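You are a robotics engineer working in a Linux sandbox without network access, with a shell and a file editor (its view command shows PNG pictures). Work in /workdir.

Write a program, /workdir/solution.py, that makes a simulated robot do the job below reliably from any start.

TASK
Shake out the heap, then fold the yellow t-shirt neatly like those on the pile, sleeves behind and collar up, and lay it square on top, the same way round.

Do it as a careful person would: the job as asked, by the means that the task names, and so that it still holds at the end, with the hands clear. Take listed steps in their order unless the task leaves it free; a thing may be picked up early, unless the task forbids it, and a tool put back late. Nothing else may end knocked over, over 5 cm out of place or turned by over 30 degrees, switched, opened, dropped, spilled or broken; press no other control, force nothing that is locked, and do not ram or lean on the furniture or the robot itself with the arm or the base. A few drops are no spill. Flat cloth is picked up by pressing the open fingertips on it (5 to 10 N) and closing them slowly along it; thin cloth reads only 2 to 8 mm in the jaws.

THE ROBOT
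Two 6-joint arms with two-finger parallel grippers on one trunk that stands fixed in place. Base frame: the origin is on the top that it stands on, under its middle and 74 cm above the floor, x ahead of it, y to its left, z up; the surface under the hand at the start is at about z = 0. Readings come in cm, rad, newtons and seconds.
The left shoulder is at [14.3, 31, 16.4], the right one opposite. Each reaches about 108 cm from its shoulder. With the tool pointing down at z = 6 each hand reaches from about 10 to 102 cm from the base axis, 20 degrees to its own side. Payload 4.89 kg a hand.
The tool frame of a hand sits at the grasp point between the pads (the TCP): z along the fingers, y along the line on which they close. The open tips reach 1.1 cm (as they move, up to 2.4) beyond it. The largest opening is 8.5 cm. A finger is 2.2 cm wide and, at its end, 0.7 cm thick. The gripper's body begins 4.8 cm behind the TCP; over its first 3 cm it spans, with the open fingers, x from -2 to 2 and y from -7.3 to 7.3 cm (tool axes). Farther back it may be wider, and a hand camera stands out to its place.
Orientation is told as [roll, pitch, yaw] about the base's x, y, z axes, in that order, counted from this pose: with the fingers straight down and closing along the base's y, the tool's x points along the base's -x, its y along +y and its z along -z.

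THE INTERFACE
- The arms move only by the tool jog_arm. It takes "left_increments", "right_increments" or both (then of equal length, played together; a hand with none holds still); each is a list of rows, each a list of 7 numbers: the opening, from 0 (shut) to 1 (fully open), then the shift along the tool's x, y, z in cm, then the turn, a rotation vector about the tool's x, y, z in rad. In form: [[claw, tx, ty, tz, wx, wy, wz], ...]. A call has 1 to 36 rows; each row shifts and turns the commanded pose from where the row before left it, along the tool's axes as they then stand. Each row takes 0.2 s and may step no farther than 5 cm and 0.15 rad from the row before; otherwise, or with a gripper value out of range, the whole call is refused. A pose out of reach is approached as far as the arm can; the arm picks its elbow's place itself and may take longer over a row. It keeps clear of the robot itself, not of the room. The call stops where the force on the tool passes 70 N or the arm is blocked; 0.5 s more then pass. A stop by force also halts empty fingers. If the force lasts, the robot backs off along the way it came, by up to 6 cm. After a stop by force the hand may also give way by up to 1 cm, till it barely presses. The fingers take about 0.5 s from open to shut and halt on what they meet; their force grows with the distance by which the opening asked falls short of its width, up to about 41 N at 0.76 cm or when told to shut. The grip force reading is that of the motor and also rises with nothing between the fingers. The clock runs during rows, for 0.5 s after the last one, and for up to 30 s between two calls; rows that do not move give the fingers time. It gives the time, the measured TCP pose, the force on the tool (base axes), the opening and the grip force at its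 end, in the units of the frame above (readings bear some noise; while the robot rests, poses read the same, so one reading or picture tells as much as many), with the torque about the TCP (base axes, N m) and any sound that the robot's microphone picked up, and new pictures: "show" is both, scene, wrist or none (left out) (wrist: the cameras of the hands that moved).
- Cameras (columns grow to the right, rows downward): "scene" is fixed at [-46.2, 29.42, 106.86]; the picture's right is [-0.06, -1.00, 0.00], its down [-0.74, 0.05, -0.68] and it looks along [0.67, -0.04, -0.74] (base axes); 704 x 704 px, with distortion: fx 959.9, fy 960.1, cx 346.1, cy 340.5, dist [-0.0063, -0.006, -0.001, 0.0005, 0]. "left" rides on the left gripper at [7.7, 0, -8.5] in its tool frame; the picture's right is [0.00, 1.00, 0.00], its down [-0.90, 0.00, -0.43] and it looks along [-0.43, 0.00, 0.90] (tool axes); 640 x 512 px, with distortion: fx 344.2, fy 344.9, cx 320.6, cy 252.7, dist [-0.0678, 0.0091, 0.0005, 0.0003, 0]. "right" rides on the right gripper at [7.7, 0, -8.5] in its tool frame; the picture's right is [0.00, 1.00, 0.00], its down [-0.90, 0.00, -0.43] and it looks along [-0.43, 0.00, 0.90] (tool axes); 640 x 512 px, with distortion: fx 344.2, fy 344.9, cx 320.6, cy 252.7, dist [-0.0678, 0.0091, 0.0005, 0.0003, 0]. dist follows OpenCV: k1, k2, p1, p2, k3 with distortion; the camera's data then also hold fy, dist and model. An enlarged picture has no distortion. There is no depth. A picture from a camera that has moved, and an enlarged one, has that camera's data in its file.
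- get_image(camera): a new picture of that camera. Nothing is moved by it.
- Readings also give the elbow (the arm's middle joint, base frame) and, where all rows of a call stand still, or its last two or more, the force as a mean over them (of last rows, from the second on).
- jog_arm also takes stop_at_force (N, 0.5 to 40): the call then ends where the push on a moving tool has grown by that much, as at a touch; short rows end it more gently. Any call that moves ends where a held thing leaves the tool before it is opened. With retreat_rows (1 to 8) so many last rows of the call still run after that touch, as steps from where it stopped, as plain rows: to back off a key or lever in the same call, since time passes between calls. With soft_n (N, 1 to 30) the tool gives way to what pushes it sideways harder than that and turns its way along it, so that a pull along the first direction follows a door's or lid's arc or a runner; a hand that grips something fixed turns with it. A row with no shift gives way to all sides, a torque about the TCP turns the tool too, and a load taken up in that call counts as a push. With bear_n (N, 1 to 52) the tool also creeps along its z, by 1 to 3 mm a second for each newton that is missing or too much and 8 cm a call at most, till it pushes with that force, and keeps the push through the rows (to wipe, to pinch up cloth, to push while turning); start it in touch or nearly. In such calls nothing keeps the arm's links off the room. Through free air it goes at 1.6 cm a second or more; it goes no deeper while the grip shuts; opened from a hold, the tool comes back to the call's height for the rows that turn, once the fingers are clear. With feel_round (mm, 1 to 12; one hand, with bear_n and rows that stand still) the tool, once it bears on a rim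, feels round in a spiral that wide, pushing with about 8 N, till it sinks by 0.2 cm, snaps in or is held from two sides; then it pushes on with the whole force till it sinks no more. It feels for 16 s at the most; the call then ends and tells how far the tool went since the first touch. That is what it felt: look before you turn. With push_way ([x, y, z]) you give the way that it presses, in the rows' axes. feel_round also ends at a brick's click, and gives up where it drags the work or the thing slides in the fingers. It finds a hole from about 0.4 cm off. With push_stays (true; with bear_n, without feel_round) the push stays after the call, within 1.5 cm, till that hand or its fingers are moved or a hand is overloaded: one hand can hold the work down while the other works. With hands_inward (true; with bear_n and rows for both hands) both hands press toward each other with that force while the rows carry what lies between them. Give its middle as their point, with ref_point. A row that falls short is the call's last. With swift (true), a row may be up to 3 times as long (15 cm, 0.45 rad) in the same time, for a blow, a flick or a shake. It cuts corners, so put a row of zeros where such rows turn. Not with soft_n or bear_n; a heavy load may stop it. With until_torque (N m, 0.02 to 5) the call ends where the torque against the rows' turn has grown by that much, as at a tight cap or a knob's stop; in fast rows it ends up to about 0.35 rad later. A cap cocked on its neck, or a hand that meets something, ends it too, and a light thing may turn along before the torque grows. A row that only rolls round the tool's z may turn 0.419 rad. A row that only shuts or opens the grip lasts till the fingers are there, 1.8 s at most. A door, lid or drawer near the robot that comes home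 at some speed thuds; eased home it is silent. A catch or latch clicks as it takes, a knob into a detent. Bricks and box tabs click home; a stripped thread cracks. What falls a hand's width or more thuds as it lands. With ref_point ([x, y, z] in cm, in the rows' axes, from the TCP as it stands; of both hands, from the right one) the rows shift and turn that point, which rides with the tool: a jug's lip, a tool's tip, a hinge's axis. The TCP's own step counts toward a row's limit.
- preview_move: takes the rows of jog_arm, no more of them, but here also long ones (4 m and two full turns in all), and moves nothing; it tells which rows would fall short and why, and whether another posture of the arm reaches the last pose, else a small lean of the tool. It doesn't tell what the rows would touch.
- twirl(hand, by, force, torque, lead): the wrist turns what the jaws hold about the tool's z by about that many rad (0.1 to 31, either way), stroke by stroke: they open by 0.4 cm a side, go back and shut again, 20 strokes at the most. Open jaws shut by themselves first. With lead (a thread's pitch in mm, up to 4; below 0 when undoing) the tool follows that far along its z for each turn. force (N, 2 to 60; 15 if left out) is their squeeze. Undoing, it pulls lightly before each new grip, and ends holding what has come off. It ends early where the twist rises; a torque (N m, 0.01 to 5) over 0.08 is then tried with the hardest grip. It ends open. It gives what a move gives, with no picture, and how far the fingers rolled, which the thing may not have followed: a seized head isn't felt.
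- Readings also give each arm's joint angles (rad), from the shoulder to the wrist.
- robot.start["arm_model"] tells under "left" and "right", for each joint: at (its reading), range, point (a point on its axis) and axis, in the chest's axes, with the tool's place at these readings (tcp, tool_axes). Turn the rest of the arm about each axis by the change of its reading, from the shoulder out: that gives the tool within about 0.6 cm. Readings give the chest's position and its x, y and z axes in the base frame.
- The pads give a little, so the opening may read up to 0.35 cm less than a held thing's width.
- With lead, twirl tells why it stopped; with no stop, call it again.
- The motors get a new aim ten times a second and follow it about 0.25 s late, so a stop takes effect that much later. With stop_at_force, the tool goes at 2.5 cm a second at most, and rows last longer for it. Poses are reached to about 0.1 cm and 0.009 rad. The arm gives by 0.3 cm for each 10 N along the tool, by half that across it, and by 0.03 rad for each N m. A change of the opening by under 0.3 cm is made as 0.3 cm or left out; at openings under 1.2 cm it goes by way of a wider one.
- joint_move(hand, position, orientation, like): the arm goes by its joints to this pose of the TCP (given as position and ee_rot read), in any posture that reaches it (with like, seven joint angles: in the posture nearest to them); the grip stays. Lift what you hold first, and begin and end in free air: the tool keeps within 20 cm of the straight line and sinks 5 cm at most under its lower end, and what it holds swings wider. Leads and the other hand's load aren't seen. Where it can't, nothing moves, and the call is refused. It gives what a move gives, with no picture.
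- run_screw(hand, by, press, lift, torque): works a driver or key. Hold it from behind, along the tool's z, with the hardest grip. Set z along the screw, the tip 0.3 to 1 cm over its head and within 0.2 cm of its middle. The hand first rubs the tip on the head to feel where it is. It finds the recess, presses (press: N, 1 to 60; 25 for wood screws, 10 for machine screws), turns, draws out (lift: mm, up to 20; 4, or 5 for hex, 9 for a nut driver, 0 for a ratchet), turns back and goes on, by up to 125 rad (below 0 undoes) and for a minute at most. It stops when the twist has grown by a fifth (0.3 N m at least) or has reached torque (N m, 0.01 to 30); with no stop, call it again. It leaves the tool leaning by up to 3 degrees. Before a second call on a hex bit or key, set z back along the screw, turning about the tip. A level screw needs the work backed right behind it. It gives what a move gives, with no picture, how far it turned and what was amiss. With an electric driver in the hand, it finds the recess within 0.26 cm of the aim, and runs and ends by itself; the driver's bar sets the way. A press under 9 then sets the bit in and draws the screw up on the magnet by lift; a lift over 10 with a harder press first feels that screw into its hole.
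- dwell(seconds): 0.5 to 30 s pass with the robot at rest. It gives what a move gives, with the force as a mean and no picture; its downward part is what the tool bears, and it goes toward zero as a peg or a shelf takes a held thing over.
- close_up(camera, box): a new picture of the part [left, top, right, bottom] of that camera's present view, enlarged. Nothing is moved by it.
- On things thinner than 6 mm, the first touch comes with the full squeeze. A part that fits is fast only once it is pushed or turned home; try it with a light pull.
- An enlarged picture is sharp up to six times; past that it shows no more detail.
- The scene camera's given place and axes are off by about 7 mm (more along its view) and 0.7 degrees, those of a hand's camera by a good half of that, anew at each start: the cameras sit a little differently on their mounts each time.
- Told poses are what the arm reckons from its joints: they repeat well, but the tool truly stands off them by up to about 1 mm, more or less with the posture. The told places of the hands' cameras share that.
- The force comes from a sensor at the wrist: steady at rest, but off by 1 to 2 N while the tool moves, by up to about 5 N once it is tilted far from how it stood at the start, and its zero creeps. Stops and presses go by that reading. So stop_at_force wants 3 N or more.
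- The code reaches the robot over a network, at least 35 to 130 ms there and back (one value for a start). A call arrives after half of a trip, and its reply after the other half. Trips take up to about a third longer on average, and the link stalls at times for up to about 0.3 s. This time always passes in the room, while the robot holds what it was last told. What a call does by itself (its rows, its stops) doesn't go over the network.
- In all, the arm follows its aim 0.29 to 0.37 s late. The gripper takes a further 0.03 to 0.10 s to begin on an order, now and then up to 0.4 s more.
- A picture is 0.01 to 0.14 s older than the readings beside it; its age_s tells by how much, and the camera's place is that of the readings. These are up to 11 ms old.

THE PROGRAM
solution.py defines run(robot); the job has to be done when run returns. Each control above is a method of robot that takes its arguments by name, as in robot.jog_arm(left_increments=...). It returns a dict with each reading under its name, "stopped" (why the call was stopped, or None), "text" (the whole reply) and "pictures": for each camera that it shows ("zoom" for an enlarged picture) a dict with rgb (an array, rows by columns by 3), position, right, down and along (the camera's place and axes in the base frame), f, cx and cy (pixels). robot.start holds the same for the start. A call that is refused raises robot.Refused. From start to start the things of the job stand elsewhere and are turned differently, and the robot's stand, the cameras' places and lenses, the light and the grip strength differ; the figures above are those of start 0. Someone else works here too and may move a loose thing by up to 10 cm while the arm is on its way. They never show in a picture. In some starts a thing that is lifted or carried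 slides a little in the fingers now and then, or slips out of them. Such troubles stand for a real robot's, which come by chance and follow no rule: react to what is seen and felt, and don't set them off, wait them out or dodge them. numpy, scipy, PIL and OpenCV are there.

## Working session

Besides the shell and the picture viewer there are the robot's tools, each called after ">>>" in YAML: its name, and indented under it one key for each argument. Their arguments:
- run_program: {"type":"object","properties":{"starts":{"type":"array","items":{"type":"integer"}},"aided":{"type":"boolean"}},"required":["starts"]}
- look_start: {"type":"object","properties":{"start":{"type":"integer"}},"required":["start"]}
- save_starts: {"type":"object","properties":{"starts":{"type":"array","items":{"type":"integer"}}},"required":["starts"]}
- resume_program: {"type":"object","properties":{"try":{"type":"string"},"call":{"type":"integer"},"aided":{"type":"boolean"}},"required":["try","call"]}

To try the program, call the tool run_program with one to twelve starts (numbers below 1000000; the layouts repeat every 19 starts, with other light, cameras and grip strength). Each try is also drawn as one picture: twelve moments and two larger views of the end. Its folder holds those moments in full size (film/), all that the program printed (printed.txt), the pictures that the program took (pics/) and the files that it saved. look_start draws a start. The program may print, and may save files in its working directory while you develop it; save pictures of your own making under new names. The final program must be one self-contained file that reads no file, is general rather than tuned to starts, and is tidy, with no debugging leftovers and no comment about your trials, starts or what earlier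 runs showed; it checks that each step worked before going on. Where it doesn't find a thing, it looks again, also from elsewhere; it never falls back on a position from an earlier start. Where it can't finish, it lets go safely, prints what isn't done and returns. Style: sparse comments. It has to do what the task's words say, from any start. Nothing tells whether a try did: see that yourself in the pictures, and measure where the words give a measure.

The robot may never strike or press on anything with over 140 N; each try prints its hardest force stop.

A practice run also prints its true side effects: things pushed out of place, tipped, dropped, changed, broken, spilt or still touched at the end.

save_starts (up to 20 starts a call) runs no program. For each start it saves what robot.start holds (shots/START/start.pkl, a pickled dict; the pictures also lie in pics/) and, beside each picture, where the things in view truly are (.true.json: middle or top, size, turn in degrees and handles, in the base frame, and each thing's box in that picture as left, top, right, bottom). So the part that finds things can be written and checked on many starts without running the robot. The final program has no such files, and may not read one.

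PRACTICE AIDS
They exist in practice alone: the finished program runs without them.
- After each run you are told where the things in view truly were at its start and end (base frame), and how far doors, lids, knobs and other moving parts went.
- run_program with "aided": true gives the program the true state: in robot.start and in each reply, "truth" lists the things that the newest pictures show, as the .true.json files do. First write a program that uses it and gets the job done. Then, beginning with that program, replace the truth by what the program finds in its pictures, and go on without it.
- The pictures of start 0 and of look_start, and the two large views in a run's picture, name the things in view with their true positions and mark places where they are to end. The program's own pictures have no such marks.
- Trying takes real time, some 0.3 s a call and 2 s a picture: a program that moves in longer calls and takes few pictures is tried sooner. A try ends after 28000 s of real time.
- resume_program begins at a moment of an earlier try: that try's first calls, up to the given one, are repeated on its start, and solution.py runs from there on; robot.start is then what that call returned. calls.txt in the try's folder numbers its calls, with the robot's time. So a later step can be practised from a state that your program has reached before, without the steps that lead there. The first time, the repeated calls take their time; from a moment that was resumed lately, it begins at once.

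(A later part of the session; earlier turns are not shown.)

```bash
cd /workdir && sed -n 1,420p src/c_job.py
```

```text
# ---------------------------------------------------------------- the job

SIDE = {"left": 1, "right": -1}
PARK = {"left": (vec(32, 32, 58), tool(-20, 5), 0.5), "right": (vec(38, -22, 38), tool(10, -5), 0.5)}


class Grip:
    """A pinch from above: where, with which tool axes, how it sweeps inward while it shuts, and how high the cloth and its support are."""

    def __init__(self, centre, axes, inward, sweep=0.0, height=0.7, floor=0.0):
        self.centre, self.axes, self.inward, self.sweep, self.height, self.floor = centre, axes, inward, sweep, height, floor

    def over(self):
        return at(self.centre, self.height + 1) - 11 * self.axes[:, 2], self.axes, 0.5

    def down(self, opening=4.2):
        rise = self.height + 0.2 + 1.1 * abs(self.axes[2, 0]) + opening / 2 * abs(self.axes[2, 1])
        return at(self.centre, rise) - tip_reach(opening) * self.axes[:, 2], self.axes, opening / FULL_OPENING

    def way(self):
        low = tips(at(self.centre, self.floor + 0.3), self.axes, 0.5)
        return [self.over(), blend(self.over(), low, 0.6), low]


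def closing_along(way, slack=(0, -20, 20), leans=(0, -15, 15, -30, 30, -42, 42)):
    """Cost and axes of tools that close about along a level direction."""
    yaws = [(abs(off), wrap(heading(way) + off + flip)) for off in slack for flip in (-90, 90)]
    return [(off / 30 + abs(lean) / 25 + abs(yaw) / 300, tool(yaw, lean)) for off, yaw in yaws for lean in leans]


class Job:
    def __init__(self, robot):
        self.hands = Hands(robot)
        self.lane, self.laid = 19.0, np.zeros((2, 2))

    # ------------------------------------------------------------ looking

    def view(self, hand, z=0.6):
        return Plan(self.hands.picture(hand), z, self.hands.walls)

    def withdraw(self):
        H = self.hands
        if any(H.claw[h] < 0.25 for h in HANDS):
            H.play({h: [(*H.pose(h)[:2], max(0.35, H.claw[h]))] for h in HANDS})
        low = [h for h in HANDS if H.position(h)[2] < 11]
        if low:
            H.play(H.trace({h: [(H.position(h) - 4 * H.axes(h)[:, 2] + 2 * UP,), (H.position(h) - 7 * H.axes(h)[:, 2] + 5 * UP,)] for h in low}))

    def look(self, z=0.6):
        """The shirt from above, with both hands out of the way."""
        H = self.hands
        self.withdraw()
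        shirt = None
        for hand, x, y, lean in (("left", 42, self.lane - 1, -14), ("left", 40, 34, -20), ("right", 42, -14, -20), ("left", 42, 12, -30)):
            H.travel({hand: (vec(x, y, 50), tool(0, lean), 1.0), OTHER[hand]: PARK[OTHER[hand]]})
            shirt = self.view(hand, z).cloth() or shirt
            if shirt and shirt.whole:
                break
        if not shirt:
            raise Trouble("the yellow shirt is not to be seen")
        keep(H, shirt, "look")  #dbg
        if H.pile and self.pile_moved(shirt.plan):
            self.find_pile()
        return shirt

    def pile_moved(self, plan):
        pile = self.hands.pile
        top = plan.coloured()
        return top and np.mean(pile.outside(np.c_[plan.raised(top.points, pile.shape.plan.z), np.zeros(len(top.points))]) > 2) > 0.05

    def aim(self, hands, target, height, offsets=((0, 0), (6, 0), (6, 6), (11, 0), (11, 8))):
        """Puts a hand's camera about above a place, with the fingers out of the picture's middle; tells which hand."""
        H, found = self.hands, []
        for hand in hands:
            options = []
            for offset in offsets:
                for yaw in (0, 30, -30, 60, -60, 90, -90):
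                    for lean in (-12, -24):
                        R = tool(yaw, lean)
                        p = at(target + offset, height) - R @ vec(7.7, 0, -8.5)
                        options.append((np.linalg.norm(offset) / 4 + abs(yaw) / 90 + abs(lean + 12) / 30, [(p, R, 1.0)]))
            ways, room = H.choose({hand: options}, 3)
            found.append((room, hand, ways[hand][0]))
            if room > 2:
                break
        _, hand, pose = max(found, key=lambda f: f[0])
        H.travel({hand: pose})
        return hand

    def pile_top(self, near):
        """The top shirt of the pile, seen from right above."""
        H = self.hands
        z = H.pile.shape.plan.z if H.pile else 6.0
        for _ in range(3):
            self.aim(["right"], near, 44 + z)
            top = self.view("right", z).coloured()
            if not top:
                return None
            near = top.middle
            if top.whole and np.linalg.norm(near - top.plan.eye[:2]) < 15:
                break
        return top

    def find_pile(self, near=None):
        H = self.hands
        near = H.pile.frame.origin if H.pile else near
        for place in ([] if near is None else [near]) + [vec(24, -22), vec(36, -34), vec(36, -4)]:
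            top = self.pile_top(place)
            if top:
                break
        else:
            raise Trouble("the pile is not to be seen")
        if not H.pile:
            H.travel({"right": (H.position("right") + vec(6, 17, 0), H.axes("right"), 1.0)})
            aside = self.view("right", top.plan.z).coloured()
            if not aside or np.linalg.norm(aside.middle - top.middle) > 5:
                raise Trouble("the pile is not to be seen from two sides")
            top = Plan(top.plan.picture, height_of(top, aside), H.walls).coloured() or top
        H.pile = Pile(top)
        keep(H, top, "pile")  #dbg
        print("pile", H.pile.frame.origin.round(1), round(heading(H.pile.frame.axis), 1), np.round([H.pile.length, H.pile.width, H.pile.top], 1))  #dbg
        self.lane = float(np.clip(self.pile_edge(21, 29) + 29.5, 18.5, max(18.5, min(26, H.walls[1] - 34))))

    def pile_edge(self, near, far):
        """How far to the left the pile reaches between two values of x."""
        outline = self.hands.pile.shape.outline
        return outline[(outline[:, 0] > near) & (outline[:, 0] < far), 1].max(initial=-30)

    def survey(self):
        H = self.hands
        H.travel({"left": (vec(42, 20, 54), tool(0, -12), 1.0), "right": PARK["right"]})
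        picture = H.picture("left")
        H.walls = Plan(picture, 0, H.walls).walls()
        print("walls", H.walls.round(1))  #dbg
        plan = Plan(picture, 5, H.walls)
        heap, pile = plan.cloth(), plan.coloured()
        self.find_pile(pile and pile.middle)
        return heap or self.look(5)

    # ------------------------------------------------------------ gripping

    def plan(self, options, enough=2.0, others=()):
        """Of each hand's (cost, way, grip) options the best, as ways and grips; where that is tight, other sets are tried."""
        best = None
        for choices in chain([options], others):
            ways, room = self.hands.choose(choices, enough)
            if not best or room > best[0] + 0.3:
                best = room, ways, {h: next(o[2] for o in choices[h] if o[1] is ways[h]) for h in choices}
            if room > 0.3:
                break
        if best[0] < -0.3:
            raise Trouble("the arms cannot reach there")
        return best[1:]

    def pinch(self, grips, opening=4.2, force=8):
        """Presses the open fingertips on the cloth and shuts them slowly; a miss is tried again farther in."""
        H = self.hands
        H.travel({h: grip.over() for h, grip in grips.items()})
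        for _ in range(3):
            H.go({h: [grip.down(opening)] for h, grip in grips.items()}, 3.5)
            shut = np.r_[np.zeros(4), np.linspace(0, 1, 7)[1:], 1, 1]
            rows = {h: [(H.position(h) + 0.06 * (i % 2) * H.axes(h)[:, 0] + at(grip.inward, 0) * grip.sweep * lead, H.axes(h), (1 - k) * opening / FULL_OPENING)
                        for i, (k, lead) in enumerate(zip(shut, np.r_[shut[1:], 1]))] for h, grip in grips.items()}
            if not H.play(rows, bear_n=force):
                H.play({h: [H.pose(h)[:2] + (0,)] for h in grips})
            note(H, "pinched")  #dbg
            grips = {h: Grip(g.centre + 0.6 * g.inward, g.axes, g.inward, 0.6 * g.sweep, g.height) for h, g in grips.items() if H.width(h) < 0.15}
            if not grips:
                return
            H.go({h: [(H.position(h) - 2 * H.axes(h)[:, 2], None, 0.5)] for h in grips})
            opening += 0.4
        raise Trouble("the fingers did not catch the cloth")

    def carry(self, ways, step=3.5):
        """Goes along the ways from where the hands are shut in them, and pauses where they open."""
        shut = [i for i, pose in enumerate(next(iter(ways.values()))) if pose[2] == 0]
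        first, last = shut[0], shut[-1] + 1
        self.hands.go({h: way[first:last] for h, way in ways.items()}, step)
        note(self.hands, "carried")  #dbg
        self.hands.go({h: [way[last], (None,), *way[last + 1:]] for h, way in ways.items()}, 3)

    def shake(self, hands, depth):
        H = self.hands
        H.play({h: [(H.position(h) - depth * k * UP, H.axes(h), 0) for k in (1, 0, 1, 0, 0)] for h in hands}, swift=True)

    def take_heap(self, heap):
        """Takes the heap by its top, or presses on it and pinches if it is low; tells with which hand."""
        H = self.hands
        for _ in range(4):
            middle = heap.middle
            hand = "right" if middle[1] < 28 else "left"
            tools = [(lean / 25 + abs(yaw - 20) / 60, tipped(tool(yaw), middle - vec(6, 42 * SIDE[hand]), lean))
                     for yaw, lean in product((20, 50, -10, -40), (0, 12, 24, 36))]
            floor = H.pile.top * (H.pile.outside(at(middle, 0)) < 2)
            H.travel({OTHER[hand]: PARK[OTHER[hand]]})
            way = self.plan({hand: [(cost, [(at(middle, floor + 9.5) - k * R[:, 2], R, 0.7) for k in (9, 0)], None) for cost, R in tools]})[0][hand]
            H.travel({hand: (way[0][0] + 8 * UP, way[0][1], 1.0)})
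            seen = self.view(hand, 5).cloth()
            keep(H, seen, "heap")  #dbg
            if seen and np.linalg.norm(seen.middle - middle) < 5:
                H.go({hand: way})
                H.play({hand: [(*H.pose(hand)[:2], 0)]})
                note(H, "top")  #dbg
                if not H.holds(hand):
                    grips = [(cost, Grip(middle, R, vec(0, 0), height=floor + 4, floor=floor)) for cost, R in tools]
                    self.pinch(self.plan({hand: [(cost, grip.way(), grip) for cost, grip in grips]})[1], force=6)
                return hand
            heap = self.look(5)
        raise Trouble("the heap does not stay where it was seen")

    def corner_options(self, hand, shirt, corner, extra=0.0):
        inward = shirt.inward(corner, 5)
        tools = closing_along(perp(inward), (0, -25, 25, -50, 50, 75, -75), (0, -20, 20, -35, 35))
        grips = [(cost + extra, Grip(corner + 2.5 * inward, R, inward, height=1.0)) for cost, R in tools]
        return [(cost, grip.way() + [(vec(45, 20 * SIDE[hand], 35), *self.hoist(hand)[0][1:])], grip) for cost, grip in grips]

    def take_corner(self, hand, shirt, merit):
        """Pinches a corner of the outline that has a high merit and is within reach; tells where."""
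        merit = merit + 1.5 * np.minimum(shirt.sharpness(10), 1.3)
        peaks = np.flatnonzero(merit == ndimage.maximum_filter1d(merit, 33, mode="wrap"))
        options = [o for i in peaks[np.argsort(-merit[peaks])][:3]
                   for o in self.corner_options(hand, shirt, shirt.outline[i], 1.5 * (merit.max() - merit[i]))]
        grips = self.plan({hand: options})[1]
        self.pinch(grips, 4.5)
        return grips[hand].centre

    def take_pair(self, shirt):
        """Pinches two corners far apart, but not the two that the shirt was last laid by; tells whether there were such."""
        pairs = [np.array(pair) for pair in permutations(shirt.corners(), 2) if pair[0][1] > pair[1][1] + 10]
        spans = [np.linalg.norm(pair[0] - pair[1]) * (np.linalg.norm(pair - self.laid, axis=1).max() > 8) for pair in pairs]
        wide = [pairs[i] for i in np.argsort(spans)[::-1][:4] if spans[i] > max(42, max(spans) - 5)]
        print("    pairs", [(p.round(1).tolist(), np.linalg.norm(p[0] - p[1]).round(1)) for p in wide])  #dbg
        options = ({h: self.corner_options(h, shirt, corner) for h, corner in zip(HANDS, pair)} for pair in wide)
        try:
            grips = self.plan(next(options), others=options)[1]
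        except (Trouble, StopIteration):
            return False
        self.pinch(grips, 4.5)
        return True

    # ------------------------------------------------------------ shaking out

    @staticmethod
    def hoist(hand):
        return [(vec(45, 5, 35), tool(-30 * SIDE[hand], 10), 0), (vec(47, 3, 66), tool(-50 * SIDE[hand], 45), 0)]

    def pass_on(self, holder, taker, short=False):
        """Hangs the shirt up, shakes it and lays it in a line; the taker pinches the far end. Tells the line's length."""
        H, s, free = self.hands, SIDE[taker], OTHER[holder]
        ways = {holder: [(None,), H.backed(holder, 14)] + self.hoist(holder)}
        if H.claw[free] == 0:
            ways[free] = [(H.position(free) - 6 * H.axes(free)[:, 2], None, 0.6), blend(H.pose(free), PARK[free], 0.7), PARK[free]]
        H.go(ways)
        self.shake([holder], 12)
        high, low = tool(-55 * SIDE[holder], 45), tool(-20 * SIDE[holder])
        if s < 0:
            way = [(vec(49, -11, 55), high), (vec(47, 37, 3.5), low)]
        elif short:
            way = [(vec(45, 18, 50), high), (vec(45, 14, 36), turned(high, low, 0.3)), (vec(51, -16, 3.5), low)]
        else:
            way = [(vec(44, 24, 55), high), (vec(52, -24, 3.5), low)]
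        H.go({holder: way})
        note(H, "laid")  #dbg
        held = H.position(holder)[:2]
        if holder == taker:
            self.withdraw()
        H.travel({taker: (vec(50, 6 + 14 * s, 42), tool(0, -15), 1.0)})
        shirt = self.view(taker, 1.0).cloth()
        if not shirt:
            raise Trouble("the yellow shirt is not where it was laid")
        keep(H, shirt, "line")  #dbg
        reach = np.linalg.norm(shirt.outline - held, axis=1)
        end = self.take_corner(taker, shirt, reach - 0.12 * shirt.outline[:, 0])
        print("    length", np.linalg.norm(end - held).round(1))  #dbg
        return np.linalg.norm(end - held)

    def lay_across(self):
        """Lifts the shirt by the two corners held, draws it taut, shakes it and lays it out towards the far side."""
        H = self.hands
        span = min(np.linalg.norm(H.position("left") - H.position("right")), 52)
        left = float(np.clip(self.pile_edge(15, 34) + 43, 37, max(37, H.walls[1] - 17)))
        H.go({h: [H.backed(h, 10), (vec(44, left - 3 - span * (s < 0), 50), tool(-50 * s, 10), 0)] for h, s in SIDE.items()})
        H.play(H.trace({"right": [(vec(44, left - 58, 50),)]}, 1), stop_at_force=4)
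        note(H, "taut")  #dbg
        span = H.position("left")[1] - H.position("right")[1] - 1
        self.shake(HANDS, 10)
        options = {}
        for h, s in SIDE.items():
            y, end = left - span * (s < 0), H.walls[0] - 10.5
            options[h] = []
            for (first, x), yaw, last in product(((-25, 25), (-25, 28), (-10, 31)), (30, 10), (25, 10)):
                near = tipped(tool(-30 * s), (1, 0), first)
                way = [(vec(x, y - 3, 37), near, 0), (vec(x + 2, y - 3, 30), near, 0), (vec(end, y, 3.5), tipped(tool(-yaw * s), (1, 0), last), 0)]
                way.insert(2, blend(way[1], way[2], 0.7))
                options[h].append(((x - 25) / 2 + abs(yaw - 30) / 40 + abs(last - 25) / 30, way, None))
        H.go(self.plan(options, 1.5)[0])
        note(H, "across")  #dbg
        self.laid = np.array([H.position(h)[:2] for h in HANDS])

    def shake_out(self, hand):
        """From the corner that this hand holds to the lowest one, till the two lie far apart; then out onto the table."""
        for _ in range(3):
            if self.pass_on(hand, OTHER[hand]) > 39:
                break
            hand = OTHER[hand]
        self.lay_across()

    def lay_by_shoulders(self, shirt, ends, half):
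        """Lifts the shirt by its shoulders, shakes it and draws it down with the collar near; tells whether they were in reach."""
        H = self.hands

        def pose(s, x, z, lean=0):
            return vec(x, self.lane + s * (half - 0.5), z), tipped(tool(-90 * s, 0.4 * z * (s < 0)), (1, 0), lean), 0

        options = {}
        for h, s in SIDE.items():
            inward = shirt.inward(ends[s], 3)
            options[h] = []
            for off, lean in product((0, -20, 20, -40, 40), (0, 15, -15, 30, -30)):
                grip = Grip(ends[s] + 0.9 * inward, tool(heading(inward) - 90 * s + off, lean), inward)
                options[h].append((abs(off) / 20 + abs(lean) / 25, grip.way() + [pose(s, 40, 50)], grip))
        try:
            grips = self.plan(options)[1]
        except Trouble:
            return False
        self.pinch(grips, force=7)
        H.go({h: [H.backed(h, 10), pose(s, 40, 52)] for h, s in SIDE.items()})
        self.shake(HANDS, 8)
        far = H.walls[0] - 10
        H.go({h: [pose(s, far, 49, 15), pose(s, 35, 28, -5), pose(s, 24, 15, -25), pose(s, 22, 7, -35)] for h, s in SIDE.items()})
        note(H, "flat")  #dbg
        return True

    def lay_by_hem(self, corners):
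        """Lifts the shirt by its hem, shakes it and draws it out from the robot, so that collar and sleeves trail flat."""
        H = self.hands
        hem = Frame(corners[-1], -perp(corners[1] - corners[-1]))
        inset = max(2.0, (max(corners[1][0], corners[-1][0]) - H.walls[0] + 6.5) / hem.axis[0])

        def pose(s, x, z, lean, half=14.2, claw=0):
            return tips(vec(x, self.lane + s * half, z), tipped(tool(0, lean), (0, 1), 0.5 * z * (s < 0)), claw)

        options = {}
        for h, s in SIDE.items():
            centre = corners[s] - inset * hem.axis - 0.7 * s * hem.side
            grips = [(abs(off) / 20 + lean / 30, Grip(centre, tool(heading(hem.axis) + off, lean), -s * hem.side, 2.1))
                     for off, lean in product((0, 15, -15), (0, 15, 21, 27, 34))]
            options[h] = [(cost, grip.way(), grip) for cost, grip in grips]
        self.pinch(self.plan(options)[1])
        length, end = HEM[0] - inset, H.walls[0] - 3.5 - inset
        H.go({h: [H.backed(h, 10), pose(s, 36, length + 8, -10)] for h, s in SIDE.items()})
        self.shake(HANDS, 8)
        # The opened fingers brush outward, which lays the gripped corners flat.
        self.carry({h: [pose(s, 17.5, length + 6, -28), pose(s, 18, length + 1.5, -28), pose(s, 36, 25, 0), pose(s, end - 3, 5, 28), pose(s, end, 1.5, 32),
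                        pose(s, end, 1.5, 32, claw=0.3), pose(s, end, 1.5, 32, 18.5, 0.3), pose(s, end - 5, 9, 32, 18.5, 0.3)] for h, s in SIDE.items()}, 4.8)

    def spread(self, shirt, anew):
        """Works on the shirt till it lies flat on its front with the collar near; gives its shape and frame."""
        H, last = self.hands, []
        for turn in range(14):
            neck = shirt.area > 600 and find_neck(shirt)
            face_up = shoulders = None
            if neck:
                frame, side = neck
                a, b = frame.local(shirt.blots).T
                face_up = np.sum((a > 4) & (a < 22) & (np.abs(b) < 9)) > 8 * Plan.SCALE ** 2
                flat = not face_up and (last[-1:] == ["hem"] if turn else not anew) and lies_flat(shirt, frame)
                if flat and abs(heading(flat.axis)) < 10 and abs(flat.origin[1] - self.lane) < 4:
                    return shirt, flat
                shoulders = last[-1:] != ["shoulders"] and find_shoulders(shirt, frame, side)
            hem = last[-2:] != ["hem", "hem"] and find_hem(shirt)
            if H.now["time_s"] > 270: raise Trouble("enough")  #dbg
            last.append(None)
            if face_up:
                # Which hand holds which sleeve decides the face that comes to lie up.
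                side = side or -1
                hand = "left" if side < 0 else "right"
                self.take_corner(hand, shirt, -np.linalg.norm(shirt.outline - frame.place(mirrored(CUFF, side)), axis=1))
                self.shake_out(hand)
            elif hem and last[-2:-1] != ["hem"] and (not neck or abs(heading(frame.axis)) < 30):
                self.lay_by_hem(hem)
                last[-1] = "hem"
            elif shoulders and self.lay_by_shoulders(shirt, *shoulders):
                last[-1] = "shoulders"
            elif hem:
                self.lay_by_hem(hem)
                last[-1] = "hem"
            elif self.take_pair(shirt):
                self.lay_across()
            elif shirt.area < 340 or H.pile.outside(at(shirt.middle, 0)) < 2:
                self.pass_on(self.take_heap(shirt), "left", short=True)
                self.shake_out("left")
            else:
                self.take_corner("left", shirt, np.linalg.norm(shirt.outline - shirt.middle, axis=1) + 0.2 * shirt.outline[:, 1])
                self.shake_out("left")
            shirt = self.look()
        raise Trouble("the shirt would not lie flat")

    # ------------------------------------------------------------ folding

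    @staticmethod
    def turning(frame, s, line, edges, sleeve):
        """Options for taking the shirt's side at one of the (cost, place) edges and turning it over the line b = s * line."""
        out, options = s * frame.side, []
        tools = [(cost, R, 2.1) for cost, R in closing_along(out, (0, -20, 20, -40, 40), (0, -15, 15, -30, 30) if sleeve else (0, 15, 21, 27))]
        if sleeve:
            tools += [(cost + 3, R, 0.0) for cost, R in closing_along(frame.axis, (0,), (0, -20, 20))]
        low = (2.3 if sleeve else 1.6) + 0.8 * (s > 0)
        for (cost, R, sweep), (extra, edge) in product(tools, edges):
            grip = Grip(edge - (1.0 if sweep else 2.2) * out, R, -out, sweep, 1.2 if sleeve else 0.7)
            r = (grip.centre - frame.origin) @ out - sweep - line
            crease = grip.centre - (sweep + r) * out
            r = max(r, 3.5)
            arc = [(r * np.cos(f), 1.2 + (0.7 if sleeve else 0.85) * r * np.sin(f)) for f in np.radians([30, 60, 90, 120, 150])]
            arc += [(-r - 0.3, low + 0.5), (-r, low)]
            for share in (1, 0.5, 0):
                way = [tips(at(crease + u * out, z), tipped(R, out, share * roll)) for (u, z), roll in zip(arc, (-5, 0, 8, 16, 24, 32, 35))]
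                # The opened fingers brush on, which lays the gripped edge flat.
```

```bash
cd /workdir && sed -n 421,1000p src/c_job.py; cat src/dbg.py; cat src/x0.py; cat src/x2.py
```

```text
                way += [tips(at(crease - (r + u) * out, low + z), way[-1][1], 0.3) for u, z in ((0, 0), (3, 0.5), (4, 8))]
                options.append((cost + (1 - share) * (1 if sleeve else 3) + extra, grip.way() + way, grip))
        return options

    def fold_side(self, shirt, frame, s, line):
        """Turns one side with its sleeve over."""
        H = self.hands
        a, b = frame.local(shirt.outline).T
        b = s * b
        end = min(np.median(a[(a > 35) & (np.abs(b) < line)]) - 2.5, (H.walls[0] - 7.5 - frame.place((0, s * HEM[1]))[0]) / frame.axis[0])
        tip = np.argmax(np.where(a < 26, b - 0.4 * a, -99))
        cuff = [(0.5 * k, shirt.outline[np.argmax(np.where((a < 26) & (a >= a[tip] + k), b - 0.4 * a, -99))]) for k in (0, 2, 4.5)]
        sleeve = self.turning(frame, s, line, cuff, True)
        hem = self.turning(frame, s, line, [(0, frame.place((end, s * b[np.abs(a - end) < 1].max())))], False)
        ways, grips = self.plan({"left": sleeve, "right": hem}, 1.3, [{"left": hem, "right": sleeve}, {"left": sleeve}])
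        for h in ways: print("   ", h, grips[h].centre.round(1), euler(grips[h].axes), euler(ways[h][-1][1]))  #dbg
        self.pinch(grips)
        self.carry(ways)

    def fold_sides(self, shirt, frame):
        line = self.hands.pile.width / 2 - 1.2
        for s in (-1, 1):
            self.fold_side(shirt, frame, s, line)
            for last in (False, False, True):
                shirt = self.look(1.3)
                if s < 0:
                    frame = shirt.fit(frame, np.vstack([COLLAR[COLLAR[:, 1] > -8], BODY[BODY[:, 1] > 0]]))
                a, b = frame.local(shirt.outline).T
                edge, excess = s * b[(s * b > 0) & (a > 6) & (a < a.max() - 4)], (s * b).max() - line
                print("    side", s, "edge", np.percentile(edge, [0, 50, 100]).round(1), "hem", a.max().round(1))  #dbg
                if np.median(edge) < line - 2.2 or a.max() < 41 or excess > 1.8 and last:
                    raise Trouble("a side did not fold over neatly")
                if excess <= 1.8:
                    break
                tuck = self.turning(frame, s, line, [(0, shirt.outline[np.argmax(s * b * (shirt.outline[:, 0] < self.hands.walls[0] - 7.5))])], True)
                self.hands.travel({"left": PARK["left"]})
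                ways, grips = self.plan({"left": tuck}, 1.3, [{"right": tuck}])
                self.pinch(grips)
                self.carry(ways)
        return shirt, frame

    def fold_up(self, shirt, frame):
        """Carries the hem over towards the collar."""
        H = self.hands
        a, b = frame.local(shirt.points).T
        middle = b[a > a.max() - 8].mean()
        hems = {s: np.percentile(a[s * (b - middle) > 3], 99) for s in (1, -1)}
        inset = max(1.7, max(hems.values()) - (H.walls[0] - 6.3 - frame.origin[0]) / frame.axis[0])
        options = {}
        for h, s in SIDE.items():
            edge = np.percentile(s * b[np.abs(a - hems[s] + inset) < 2], 99)
            centre = frame.place((hems[s] - inset, s * (edge - 1.2)))
            grips = [(abs(off) / 20 + lean / 30 + roll / 12, Grip(centre, tipped(tool(heading(frame.axis) + off, lean), -s * frame.side, roll), -s * frame.side, 0.5, 1.6))
                     for off, lean, roll in product((0, 15, -15), (20, 27, 34), (0, 8, 14))]
            options[h] = [(cost, grip.way(), grip) for cost, grip in grips]
        grips = self.plan(options)[1]
        travel = 2 * (HEM[0] - H.pile.length - inset) - 6.2
        held = {h: frame.local(grip.centre + grip.sweep * grip.inward) for h, grip in grips.items()}
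        half = (held["left"][1] - held["right"][1]) / 2
        for h, s in SIDE.items():
            end = vec(held[h][0] - travel, s * half + b[(a > 5) & (a < 20)].mean())
            options[h] = []
            for off, lean, roll in product((0, 15, -15), (15, 0, -15, -30), (0, 10, 18)):
                Q = tipped(tool(heading(frame.axis) + off, lean), -s * frame.side, roll)
                way = [tips(at(frame.place(held[h] + (end - held[h]) * (1 - np.cos(np.pi * u)) / 2), 1.5 + 3 * u + 0.3 * travel * np.sin(np.pi * u)),
                            turned(grips[h].axes, Q, u)) for u in np.linspace(0, 1, 7)[1:]]
                way += [tips(at(frame.place(end + (k, 0)), z), Q, 0.3) for k, z in ((0, 4.5), (0, 10), (4, 14))]
                options[h].append((abs(off) / 20 + (15 - lean) / 30 + roll / 30, way, None))
        ways = self.plan(options, 1.5)[0]
        self.pinch(grips, force=10)
        self.carry(ways)
        packet = self.look(2.0)
        a, b = frame.local(packet.points).T
        print("    packet a", np.percentile(a, [0, 99.5]).round(1), "b", np.percentile(b, [1, 99]).round(1), "hem-nose", [(hems[s] - np.percentile(a[np.abs(b - 7 * s) < 2], 98)).round(1) for s in hems], "inset", inset)  #dbg
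        if abs(np.ptp(a) - H.pile.length + 1) > 4.5 or np.ptp(b) > H.pile.width + 2.5:
            raise Trouble("the hem did not fold up neatly")
        return packet

    # ------------------------------------------------------------ stacking

    def stack(self, packet, frame, half=7.2):
        """Lifts the packet by its fold and drapes it backwards over the pile, which turns its front up."""
        H = self.hands
        self.find_pile()
        pile = H.pile
        a, b = frame.local(packet.points).T
        middle = np.percentile(b, [2, 98]).mean()
        fold = {s: np.percentile(a[np.abs(b - middle - s * half) < 1.5], 99) for s in (1, -1)}
        grips = {h: Grip(frame.place((fold[s] - 1, middle + s * half)), tool(heading(frame.axis) - 90 * s, 12), -frame.axis, 1.5, 2.8) for h, s in SIDE.items()}
        front, rear = pile.length / 2, 2.1 - pile.length / 2
        steps = ((front + 6, 24, 0), (front + 3.5, 20.5, 0.2), (front - 4.5, 17.5, 0.5), (-1.5, 12, 0.85), (rear + 3, 7, 1), (rear, 3.2, 1))
        options = {}
        for h, s in SIDE.items():
            b = s * half + 0.7 * middle
            upright, options[h] = tool(heading(pile.frame.axis) - 90 * s, 12), []
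            for twist, (lean, way) in product((0, -20, 20), [(0, 0), *product((18, 35, 50), range(-180, 180, 20))]):
                R = tipped(tool(heading(pile.frame.axis) - 90 * s + twist), direction(way), lean)
                poses = [tips(at(pile.frame.place((a, b)), pile.top + z), turned(upright, R, u)) for a, z, u in steps]
                poses += [tips(at(pile.frame.place((rear + a, b)), pile.top + z), R, 0.3) for a, z in ((0, 3.2), (-1, 7.5), (1.5, 14))]
                options[h].append((abs(twist) / 25 + lean / 30, poses, None))
        ways = self.plan(options)[0]
        print("    place", [euler(ways[h][-1][1]) for h in HANDS])  #dbg
        self.pinch(grips, 4.6, 9)
        H.go({h: [tips(at(g.centre - k * frame.axis, z), g.axes) for k, z in ((3, 10), (6, 20), (3, pile.top + 24))] for h, g in grips.items()}, 3.5)
        H.go({h: ways[h][:2] for h in HANDS}, 3.5)
        H.picture("left"); tell(H)  #dbg
        self.carry({h: ways[h][2:] for h in HANDS}, 3)
        H.go({h: [(H.position(h) + vec(7, 7, 14), None, 1.0)] for h in HANDS})

    def check_stack(self):
        H, pile = self.hands, self.hands.pile
        H.travel({"left": PARK["left"]})
        pile.top += 3.5
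        shirt = self.view(self.aim(["right"], pile.frame.origin, pile.top + 42), pile.top - 2).cloth()
        if not shirt:
            raise Trouble("the shirt is not on the pile")
        keep(H, shirt, "end")  #dbg
        seen = np.percentile(pile.frame.local(shirt.outline), [1, 99], axis=0)
        off = seen - np.outer((-0.5, 0.5), (pile.length, pile.width))
        print("    edges off (rear, right / front, left)", off.round(1).tolist(), "fill", round(shirt.area / np.prod(seen[1] - seen[0]), 2))  #dbg
        if np.abs(off).max() > 2.5:
            raise Trouble("the shirt does not lie square on the pile")

    # ------------------------------------------------------------ the whole job

    def let_go(self):
        """Lowers what is held to the table before the hands open."""
        H = self.hands
        high = [h for h in HANDS if H.holds(h) and H.position(h)[2] > 12]
        try:
            if high:
                H.go({h: [(vec(46, H.position(h)[1], H.position(h)[2]),), (vec(48, H.position(h)[1], 8),)] for h in high})
        except Trouble:
            pass
        self.withdraw()

    def attempt(self, keep_hold, anew):
        H = self.hands
        holders = [h for h in HANDS if H.holds(h)]
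        if holders and keep_hold:
            self.shake_out(holders[0])
        else:
            self.let_go()
        shirt, frame = self.fold_sides(*self.spread(self.look() if H.pile else self.survey(), anew))
        self.stack(self.fold_up(shirt, frame), frame)
        self.check_stack()


def run(robot):
    job, reasons = Job(robot), [None, ""]
    for _ in range(8):
        try:
            job.attempt("slipped" in reasons[-1], reasons[-1] == reasons[-2])
            print("The yellow shirt lies folded on the pile.")
            return
        except (Trouble, robot.Refused) as trouble:
            reasons.append(str(trouble))
            print("Trying again:", trouble)
            note(job.hands, "trouble")  #dbg
            if job.hands.now["time_s"] > 200: break  #dbg
    print("Not done: the shirt is not folded on the pile, because", reasons[-1])
    job.let_go()


import pickle, time
T0 = time.time()
COUNT = [0]
def euler(R): return Rotation.from_matrix(R @ DOWN).as_euler("xyz", degrees=True).round(0)
def note(H, tag):
    L = H.now
    print(f"[{time.time()-T0:.0f}|{L['time_s']:.0f}] {tag}", *[f"{h[0]}{np.round(L[h+'_position'],1).tolist()} F{L[h+'_force']} w{L[h+'_width']}" for h in HANDS])
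def tell(H):
    for t in H.truth or []:
        if t["name"].startswith("yellow"):
            print("    truth H", t["own_corners"][:2], "S", t["own_corners"][2:], "N", t["neck"], "open", t["lies_open"], "top", t["top_z"], *(("box", t["corners"]) if t["lies_open"] < 0.33 and t["centre"][2] > 6 else ()))
        if t["name"].startswith("folded blue") and t["centre"] != getattr(H, "blue", None):
            H.blue = t["centre"]; print("    truth blue", t["centre"], t["yaw"] + 90)
def keep(H, shape, tag):
    if not shape: return
    COUNT[0] += 1
    plan = shape.plan
    name = f"v{COUNT[0]:02d}_{tag}"
    pickle.dump(dict(plan.picture, truth=H.truth, walls=H.walls), open(name + ".pkl", "wb"))
    im = np.clip(plan.colour * 190, 0, 255).astype(np.uint8)[..., ::-1].copy()
    cv2.polylines(im, [plan.pixel(shape.outline).round().astype(np.int32)], True, (0, 160, 0), 1)
    if H.pile:
        box = H.pile.frame.place(np.array([(1, 1), (1, -1), (-1, -1), (-1, 1)]) * (H.pile.length / 2, H.pile.width / 2))
        cv2.polylines(im, [plan.pixel(plan.lowered(box, plan.z if tag == "end" else H.pile.top)).round().astype(np.int32)], True, (255, 0, 255), 1)
    for t in H.truth or []:
        if t["name"].startswith("yellow"):
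            for s, p in zip("HHSSN", t["own_corners"] + [t["neck"]]):
                u = plan.pixel(np.array(p[:2])).round().astype(int)
                cv2.circle(im, tuple(u.tolist()), 2, (255, 0, 0), -1); cv2.putText(im, s, tuple((u + 3).tolist()), 0, 0.45, (255, 0, 0), 1)
    cv2.imwrite(name + ".png", im[30:450, 160:780])
    print(f"  {name} area {shape.area:.0f}"); tell(H)
def why(H, paths):
    N = "base sh up el fore w1 w2 w3 palm cam box heel tips".split(); r = Arm.RADII; best = (99,)
    x, y = H.walls + (-1.5, 1.5)
    rails = np.array([[(x, -90, 13), (x, 90, 13)], [(x, -90, 17), (x, 90, 17)], [(-50, y, 14), (90, y, 14)]])
    F = {h: H.follow(h, [paths.get(h) or [H.pose(h)]]) for h in HANDS}
    def see(g, *tag):
        nonlocal best
        i = int(np.argmin(g))
        if g[i] < best[0]: best = (round(float(g[i]), 1), *tag, i)
    for h in paths:
        L = F[h][0][0]
        for k in range(1, 13):
            see((H.walls + (-1, 1.5) - L[:, k, :, :2] - r[k]).min((1, 2)), h, "wall", N[k]); see(gap(L[:, k:k+1], r[k:k+1], rails, vec(3, 3, 3)), h, "rail", N[k]); see(gap(L[:, k:k+1], r[k:k+1], MAST, MAST_RADII), h, "mast", N[k])
            if H.pile: see((H.pile.outside(L[:, k, :1] + np.linspace(0, 1, 5)[:, None] * (L[:, k, 1:] - L[:, k, :1])) - r[k]).min(1), h, "pile", N[k])
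            if 3 <= k < 11: see((L[:, k, :, 2] - r[k]).min(1) + 1.5, h, "table", N[k])
            if k >= 6: see(gap(L[:, k:k+1], r[k:k+1] + Arm.GUARD[k - 6], L[:, :3], r[:3]), h, "own", N[k])
            if k >= 8: see(gap(L[:, k:k+1], r[k:k+1], L[:, 4:5], r[4:5]), h, "ownfore", N[k])
        see(F[h][1] + 0.05, h, "joint/reach")
    A, B = F["left"][0][0], F["right"][0][0]
    if H.apart(A, B) < best[0]:
        for a in range(13):
            for b in range(13):
                see(gap(A[:, a:a+1], r[a:a+1], B[:, b:b+1], r[b:b+1]) - 3, "arms", N[a] + "-" + N[b])
    return best


def setup(robot, folder, pile_file="v01_pile.pkl", z=5.7):
    job = Job(robot); H = job.hands
    pic = pickle.load(open(f"/workdir/runs/{folder}/{pile_file}", "rb"))
    H.walls = pic["walls"]
    H.pile = Pile(Plan(pic, z, H.walls).coloured())
    job.lane = float(np.clip(job.pile_edge(21, 29) + 29.5, 18.5, max(18.5, min(26, H.walls[1] - 34))))
    for h in HANDS:
        if H.width(h) < 1.0: H.claw[h] = 0
    print("lane", job.lane, "pile", H.pile.frame.origin)
    return job, H

def snap(H, cam, tag, box=None):
    COUNT[0] += 1
    p = H.picture(cam, box); name = f"v{COUNT[0]:02d}_{tag}"
    cv2.imwrite(name + ".png", p["rgb"][..., ::-1]); pickle.dump(p, open(name + ".pkl", "wb"))

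def run(robot):
    job, H = setup(robot, "019_start7")
    old = H.go
    def go(ways, step=4.8):
        if step == 3 and any(H.claw[h] == 0 and w[0][2] == 0.3 for h, w in ways.items() if len(w[0]) > 2):
            for h in ways: snap(H, h, "held")
        old(ways, step)
    H.go = go
    try:
        job.attempt(False, True)
    except Trouble as t:
        print("TROUBLE", t)
```

```bash
cd /workdir && cat tools/mont.py && python3 tools/mont.py view/m.png 3 620 runs/021_start7/v01_look.png runs/021_start7/v04_look.png runs/021_start7/v07_look.png runs/021_start7/v10_look.png runs/021_start7/v13_look.png runs/021_start7/v17_end.png
```

```text
import sys,cv2,numpy as np
def mont(files,out,cols=4,w=400,labels=None):
    ims=[]
    for i,f in enumerate(files):
        im=cv2.imread(f) if isinstance(f,str) else f
        s=w/im.shape[1]
        im=cv2.resize(im,None,fx=s,fy=s,interpolation=cv2.INTER_AREA)
        lab=labels[i] if labels else (f[-28:] if isinstance(f,str) else str(i))
        cv2.putText(im,lab,(3,14),0,0.45,(0,0,0),3);cv2.putText(im,lab,(3,14),0,0.45,(255,255,255),1)
        ims.append(im)
    h=max(i.shape[0] for i in ims)
    rows=(len(ims)+cols-1)//cols
    M=np.zeros((rows*h,cols*w,3),np.uint8)
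    for i,im in enumerate(ims):
        M[i//cols*h:i//cols*h+im.shape[0],i%cols*w:i%cols*w+im.shape[1]]=im[:,:w]
    cv2.imwrite(out,M)
if __name__=='__main__':
    mont(sys.argv[4:],sys.argv[1],int(sys.argv[2]),int(sys.argv[3]))
```

View /workdir/view/m.png

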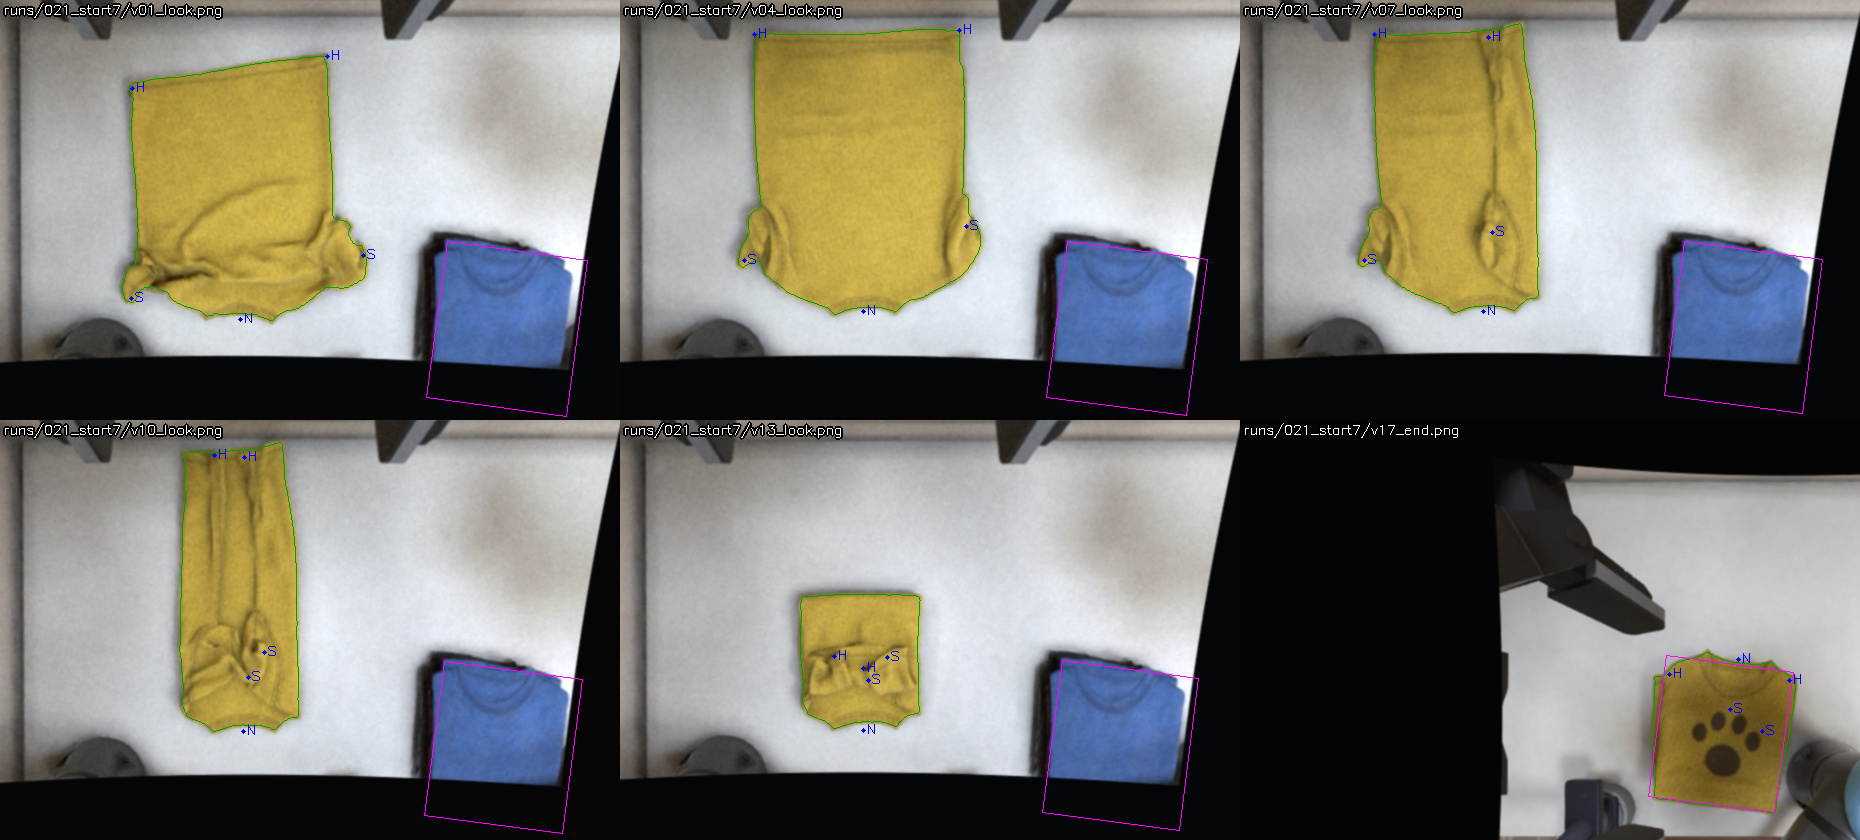

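View /workdir/runs/021_start7/film.png

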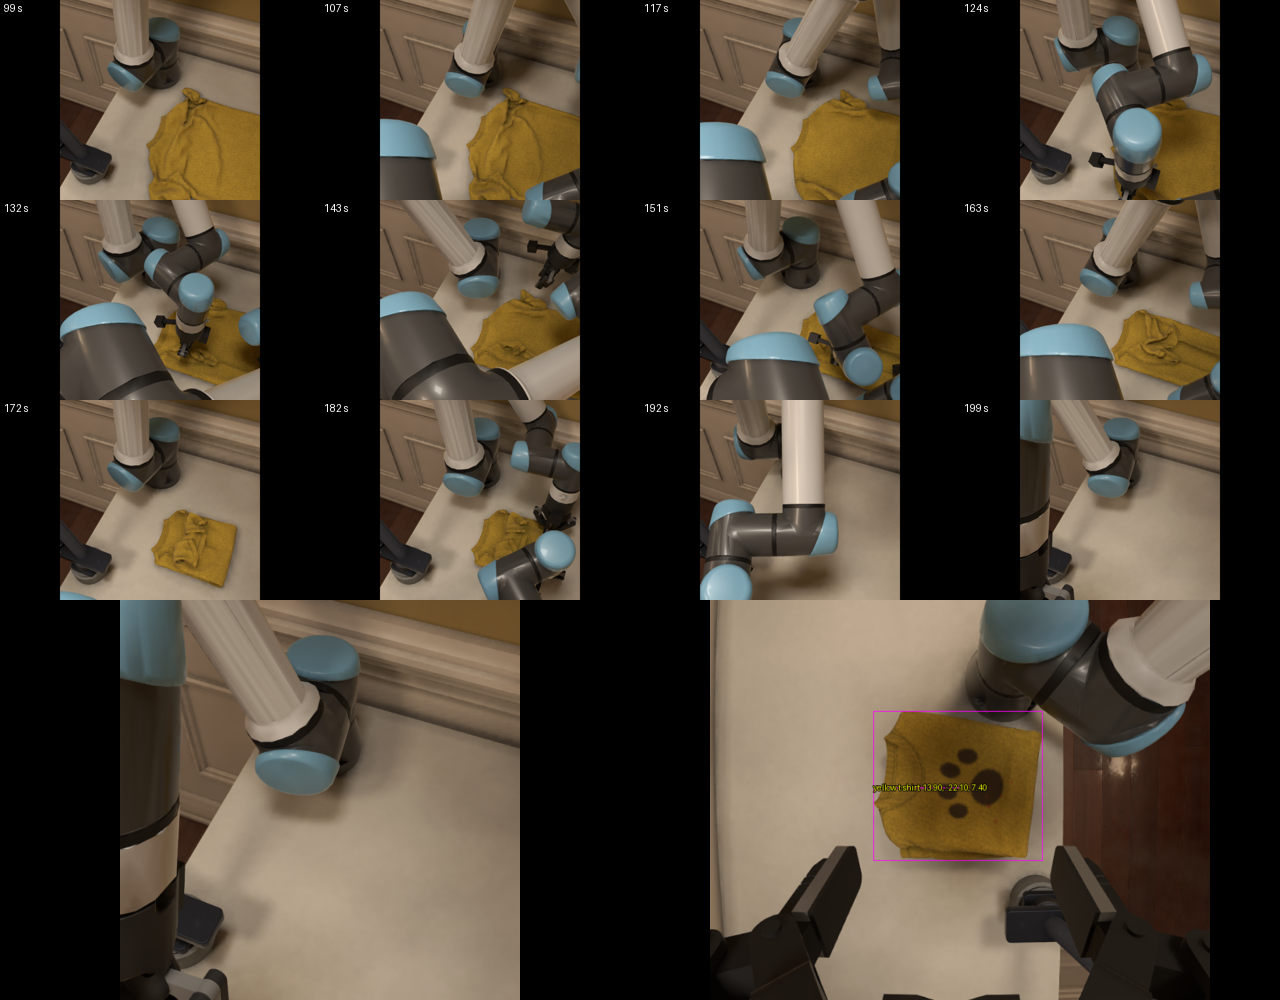

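```bash
cd /workdir && ls runs/021_start7/film runs/021_start7/pics | head -60; cat tools/ov.py; python3 tools/ov.py view/a.png -4 34 -40 -4 22 8 runs/021_start7/v17_end.pkl; python3 tools/ov.py view/b.png 10 44 2 34 22 3 runs/021_start7/v13_look.pkl; python3 tools/mont.py view/m.png 2 800 view/a.png view/b.png; python3 tools/mont.py view/n.png 2 640 runs/021_start7/v11_held.png runs/021_start7/v12_held.png runs/021_start7/v15_held.png runs/021_start7/v16_held.png
```

```text
runs/021_start7/film:
00_99s.png
01_107s.png
02_117s.png
03_124s.png
04_132s.png
05_143s.png
06_151s.png
07_163s.png
08_172s.png
09_182s.png
10_192s.png
11_199s.png

runs/021_start7/pics:
063_left.json
063_left.png
065_left.json
065_left.png
074_left.json
074_left.png
075_right.json
075_right.png
078_left.json
078_left.png
085_left.json
085_left.png
086_right.json
086_right.png
090_left.json
090_left.png
097_left.json
097_left.png
098_right.json
098_right.png
101_left.json
101_left.png
107_left.json
107_left.png
108_right.json
108_right.png
111_left.json
111_left.png
114_right.json
114_right.png
121_left.json
121_left.png
124_left.json
124_left.png
125_right.json
125_right.png
130_right.json
130_right.png
import sys; sys.path.insert(0,'/workdir/tools')
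from geo import *
# ov.py out x0 x1 y0 y1 res z files...
out=sys.argv[1]; x0,x1,y0,y1,res,z=map(float,sys.argv[2:8]); ims=[]
for f in sys.argv[8:]:
    im=ortho(load(f),x0,x1,y0,y1,res,z,grid=False).astype(np.float32)
    im=np.clip(im*(215/max(np.percentile(im,97),1)),0,255).astype(np.uint8)
    im=drawgrid(im,x0,x1,y0,y1,res); cv2.putText(im,f[-32:],(30,12),0,0.4,(0,0,255)); ims.append(im)
cols=max(1,min(len(ims),1700//ims[0].shape[1]))
while len(ims)%cols: ims.append(ims[0]*0)
cv2.imwrite(out,np.vstack([np.hstack(ims[i:i+cols]) for i in range(0,len(ims),cols)]))
```

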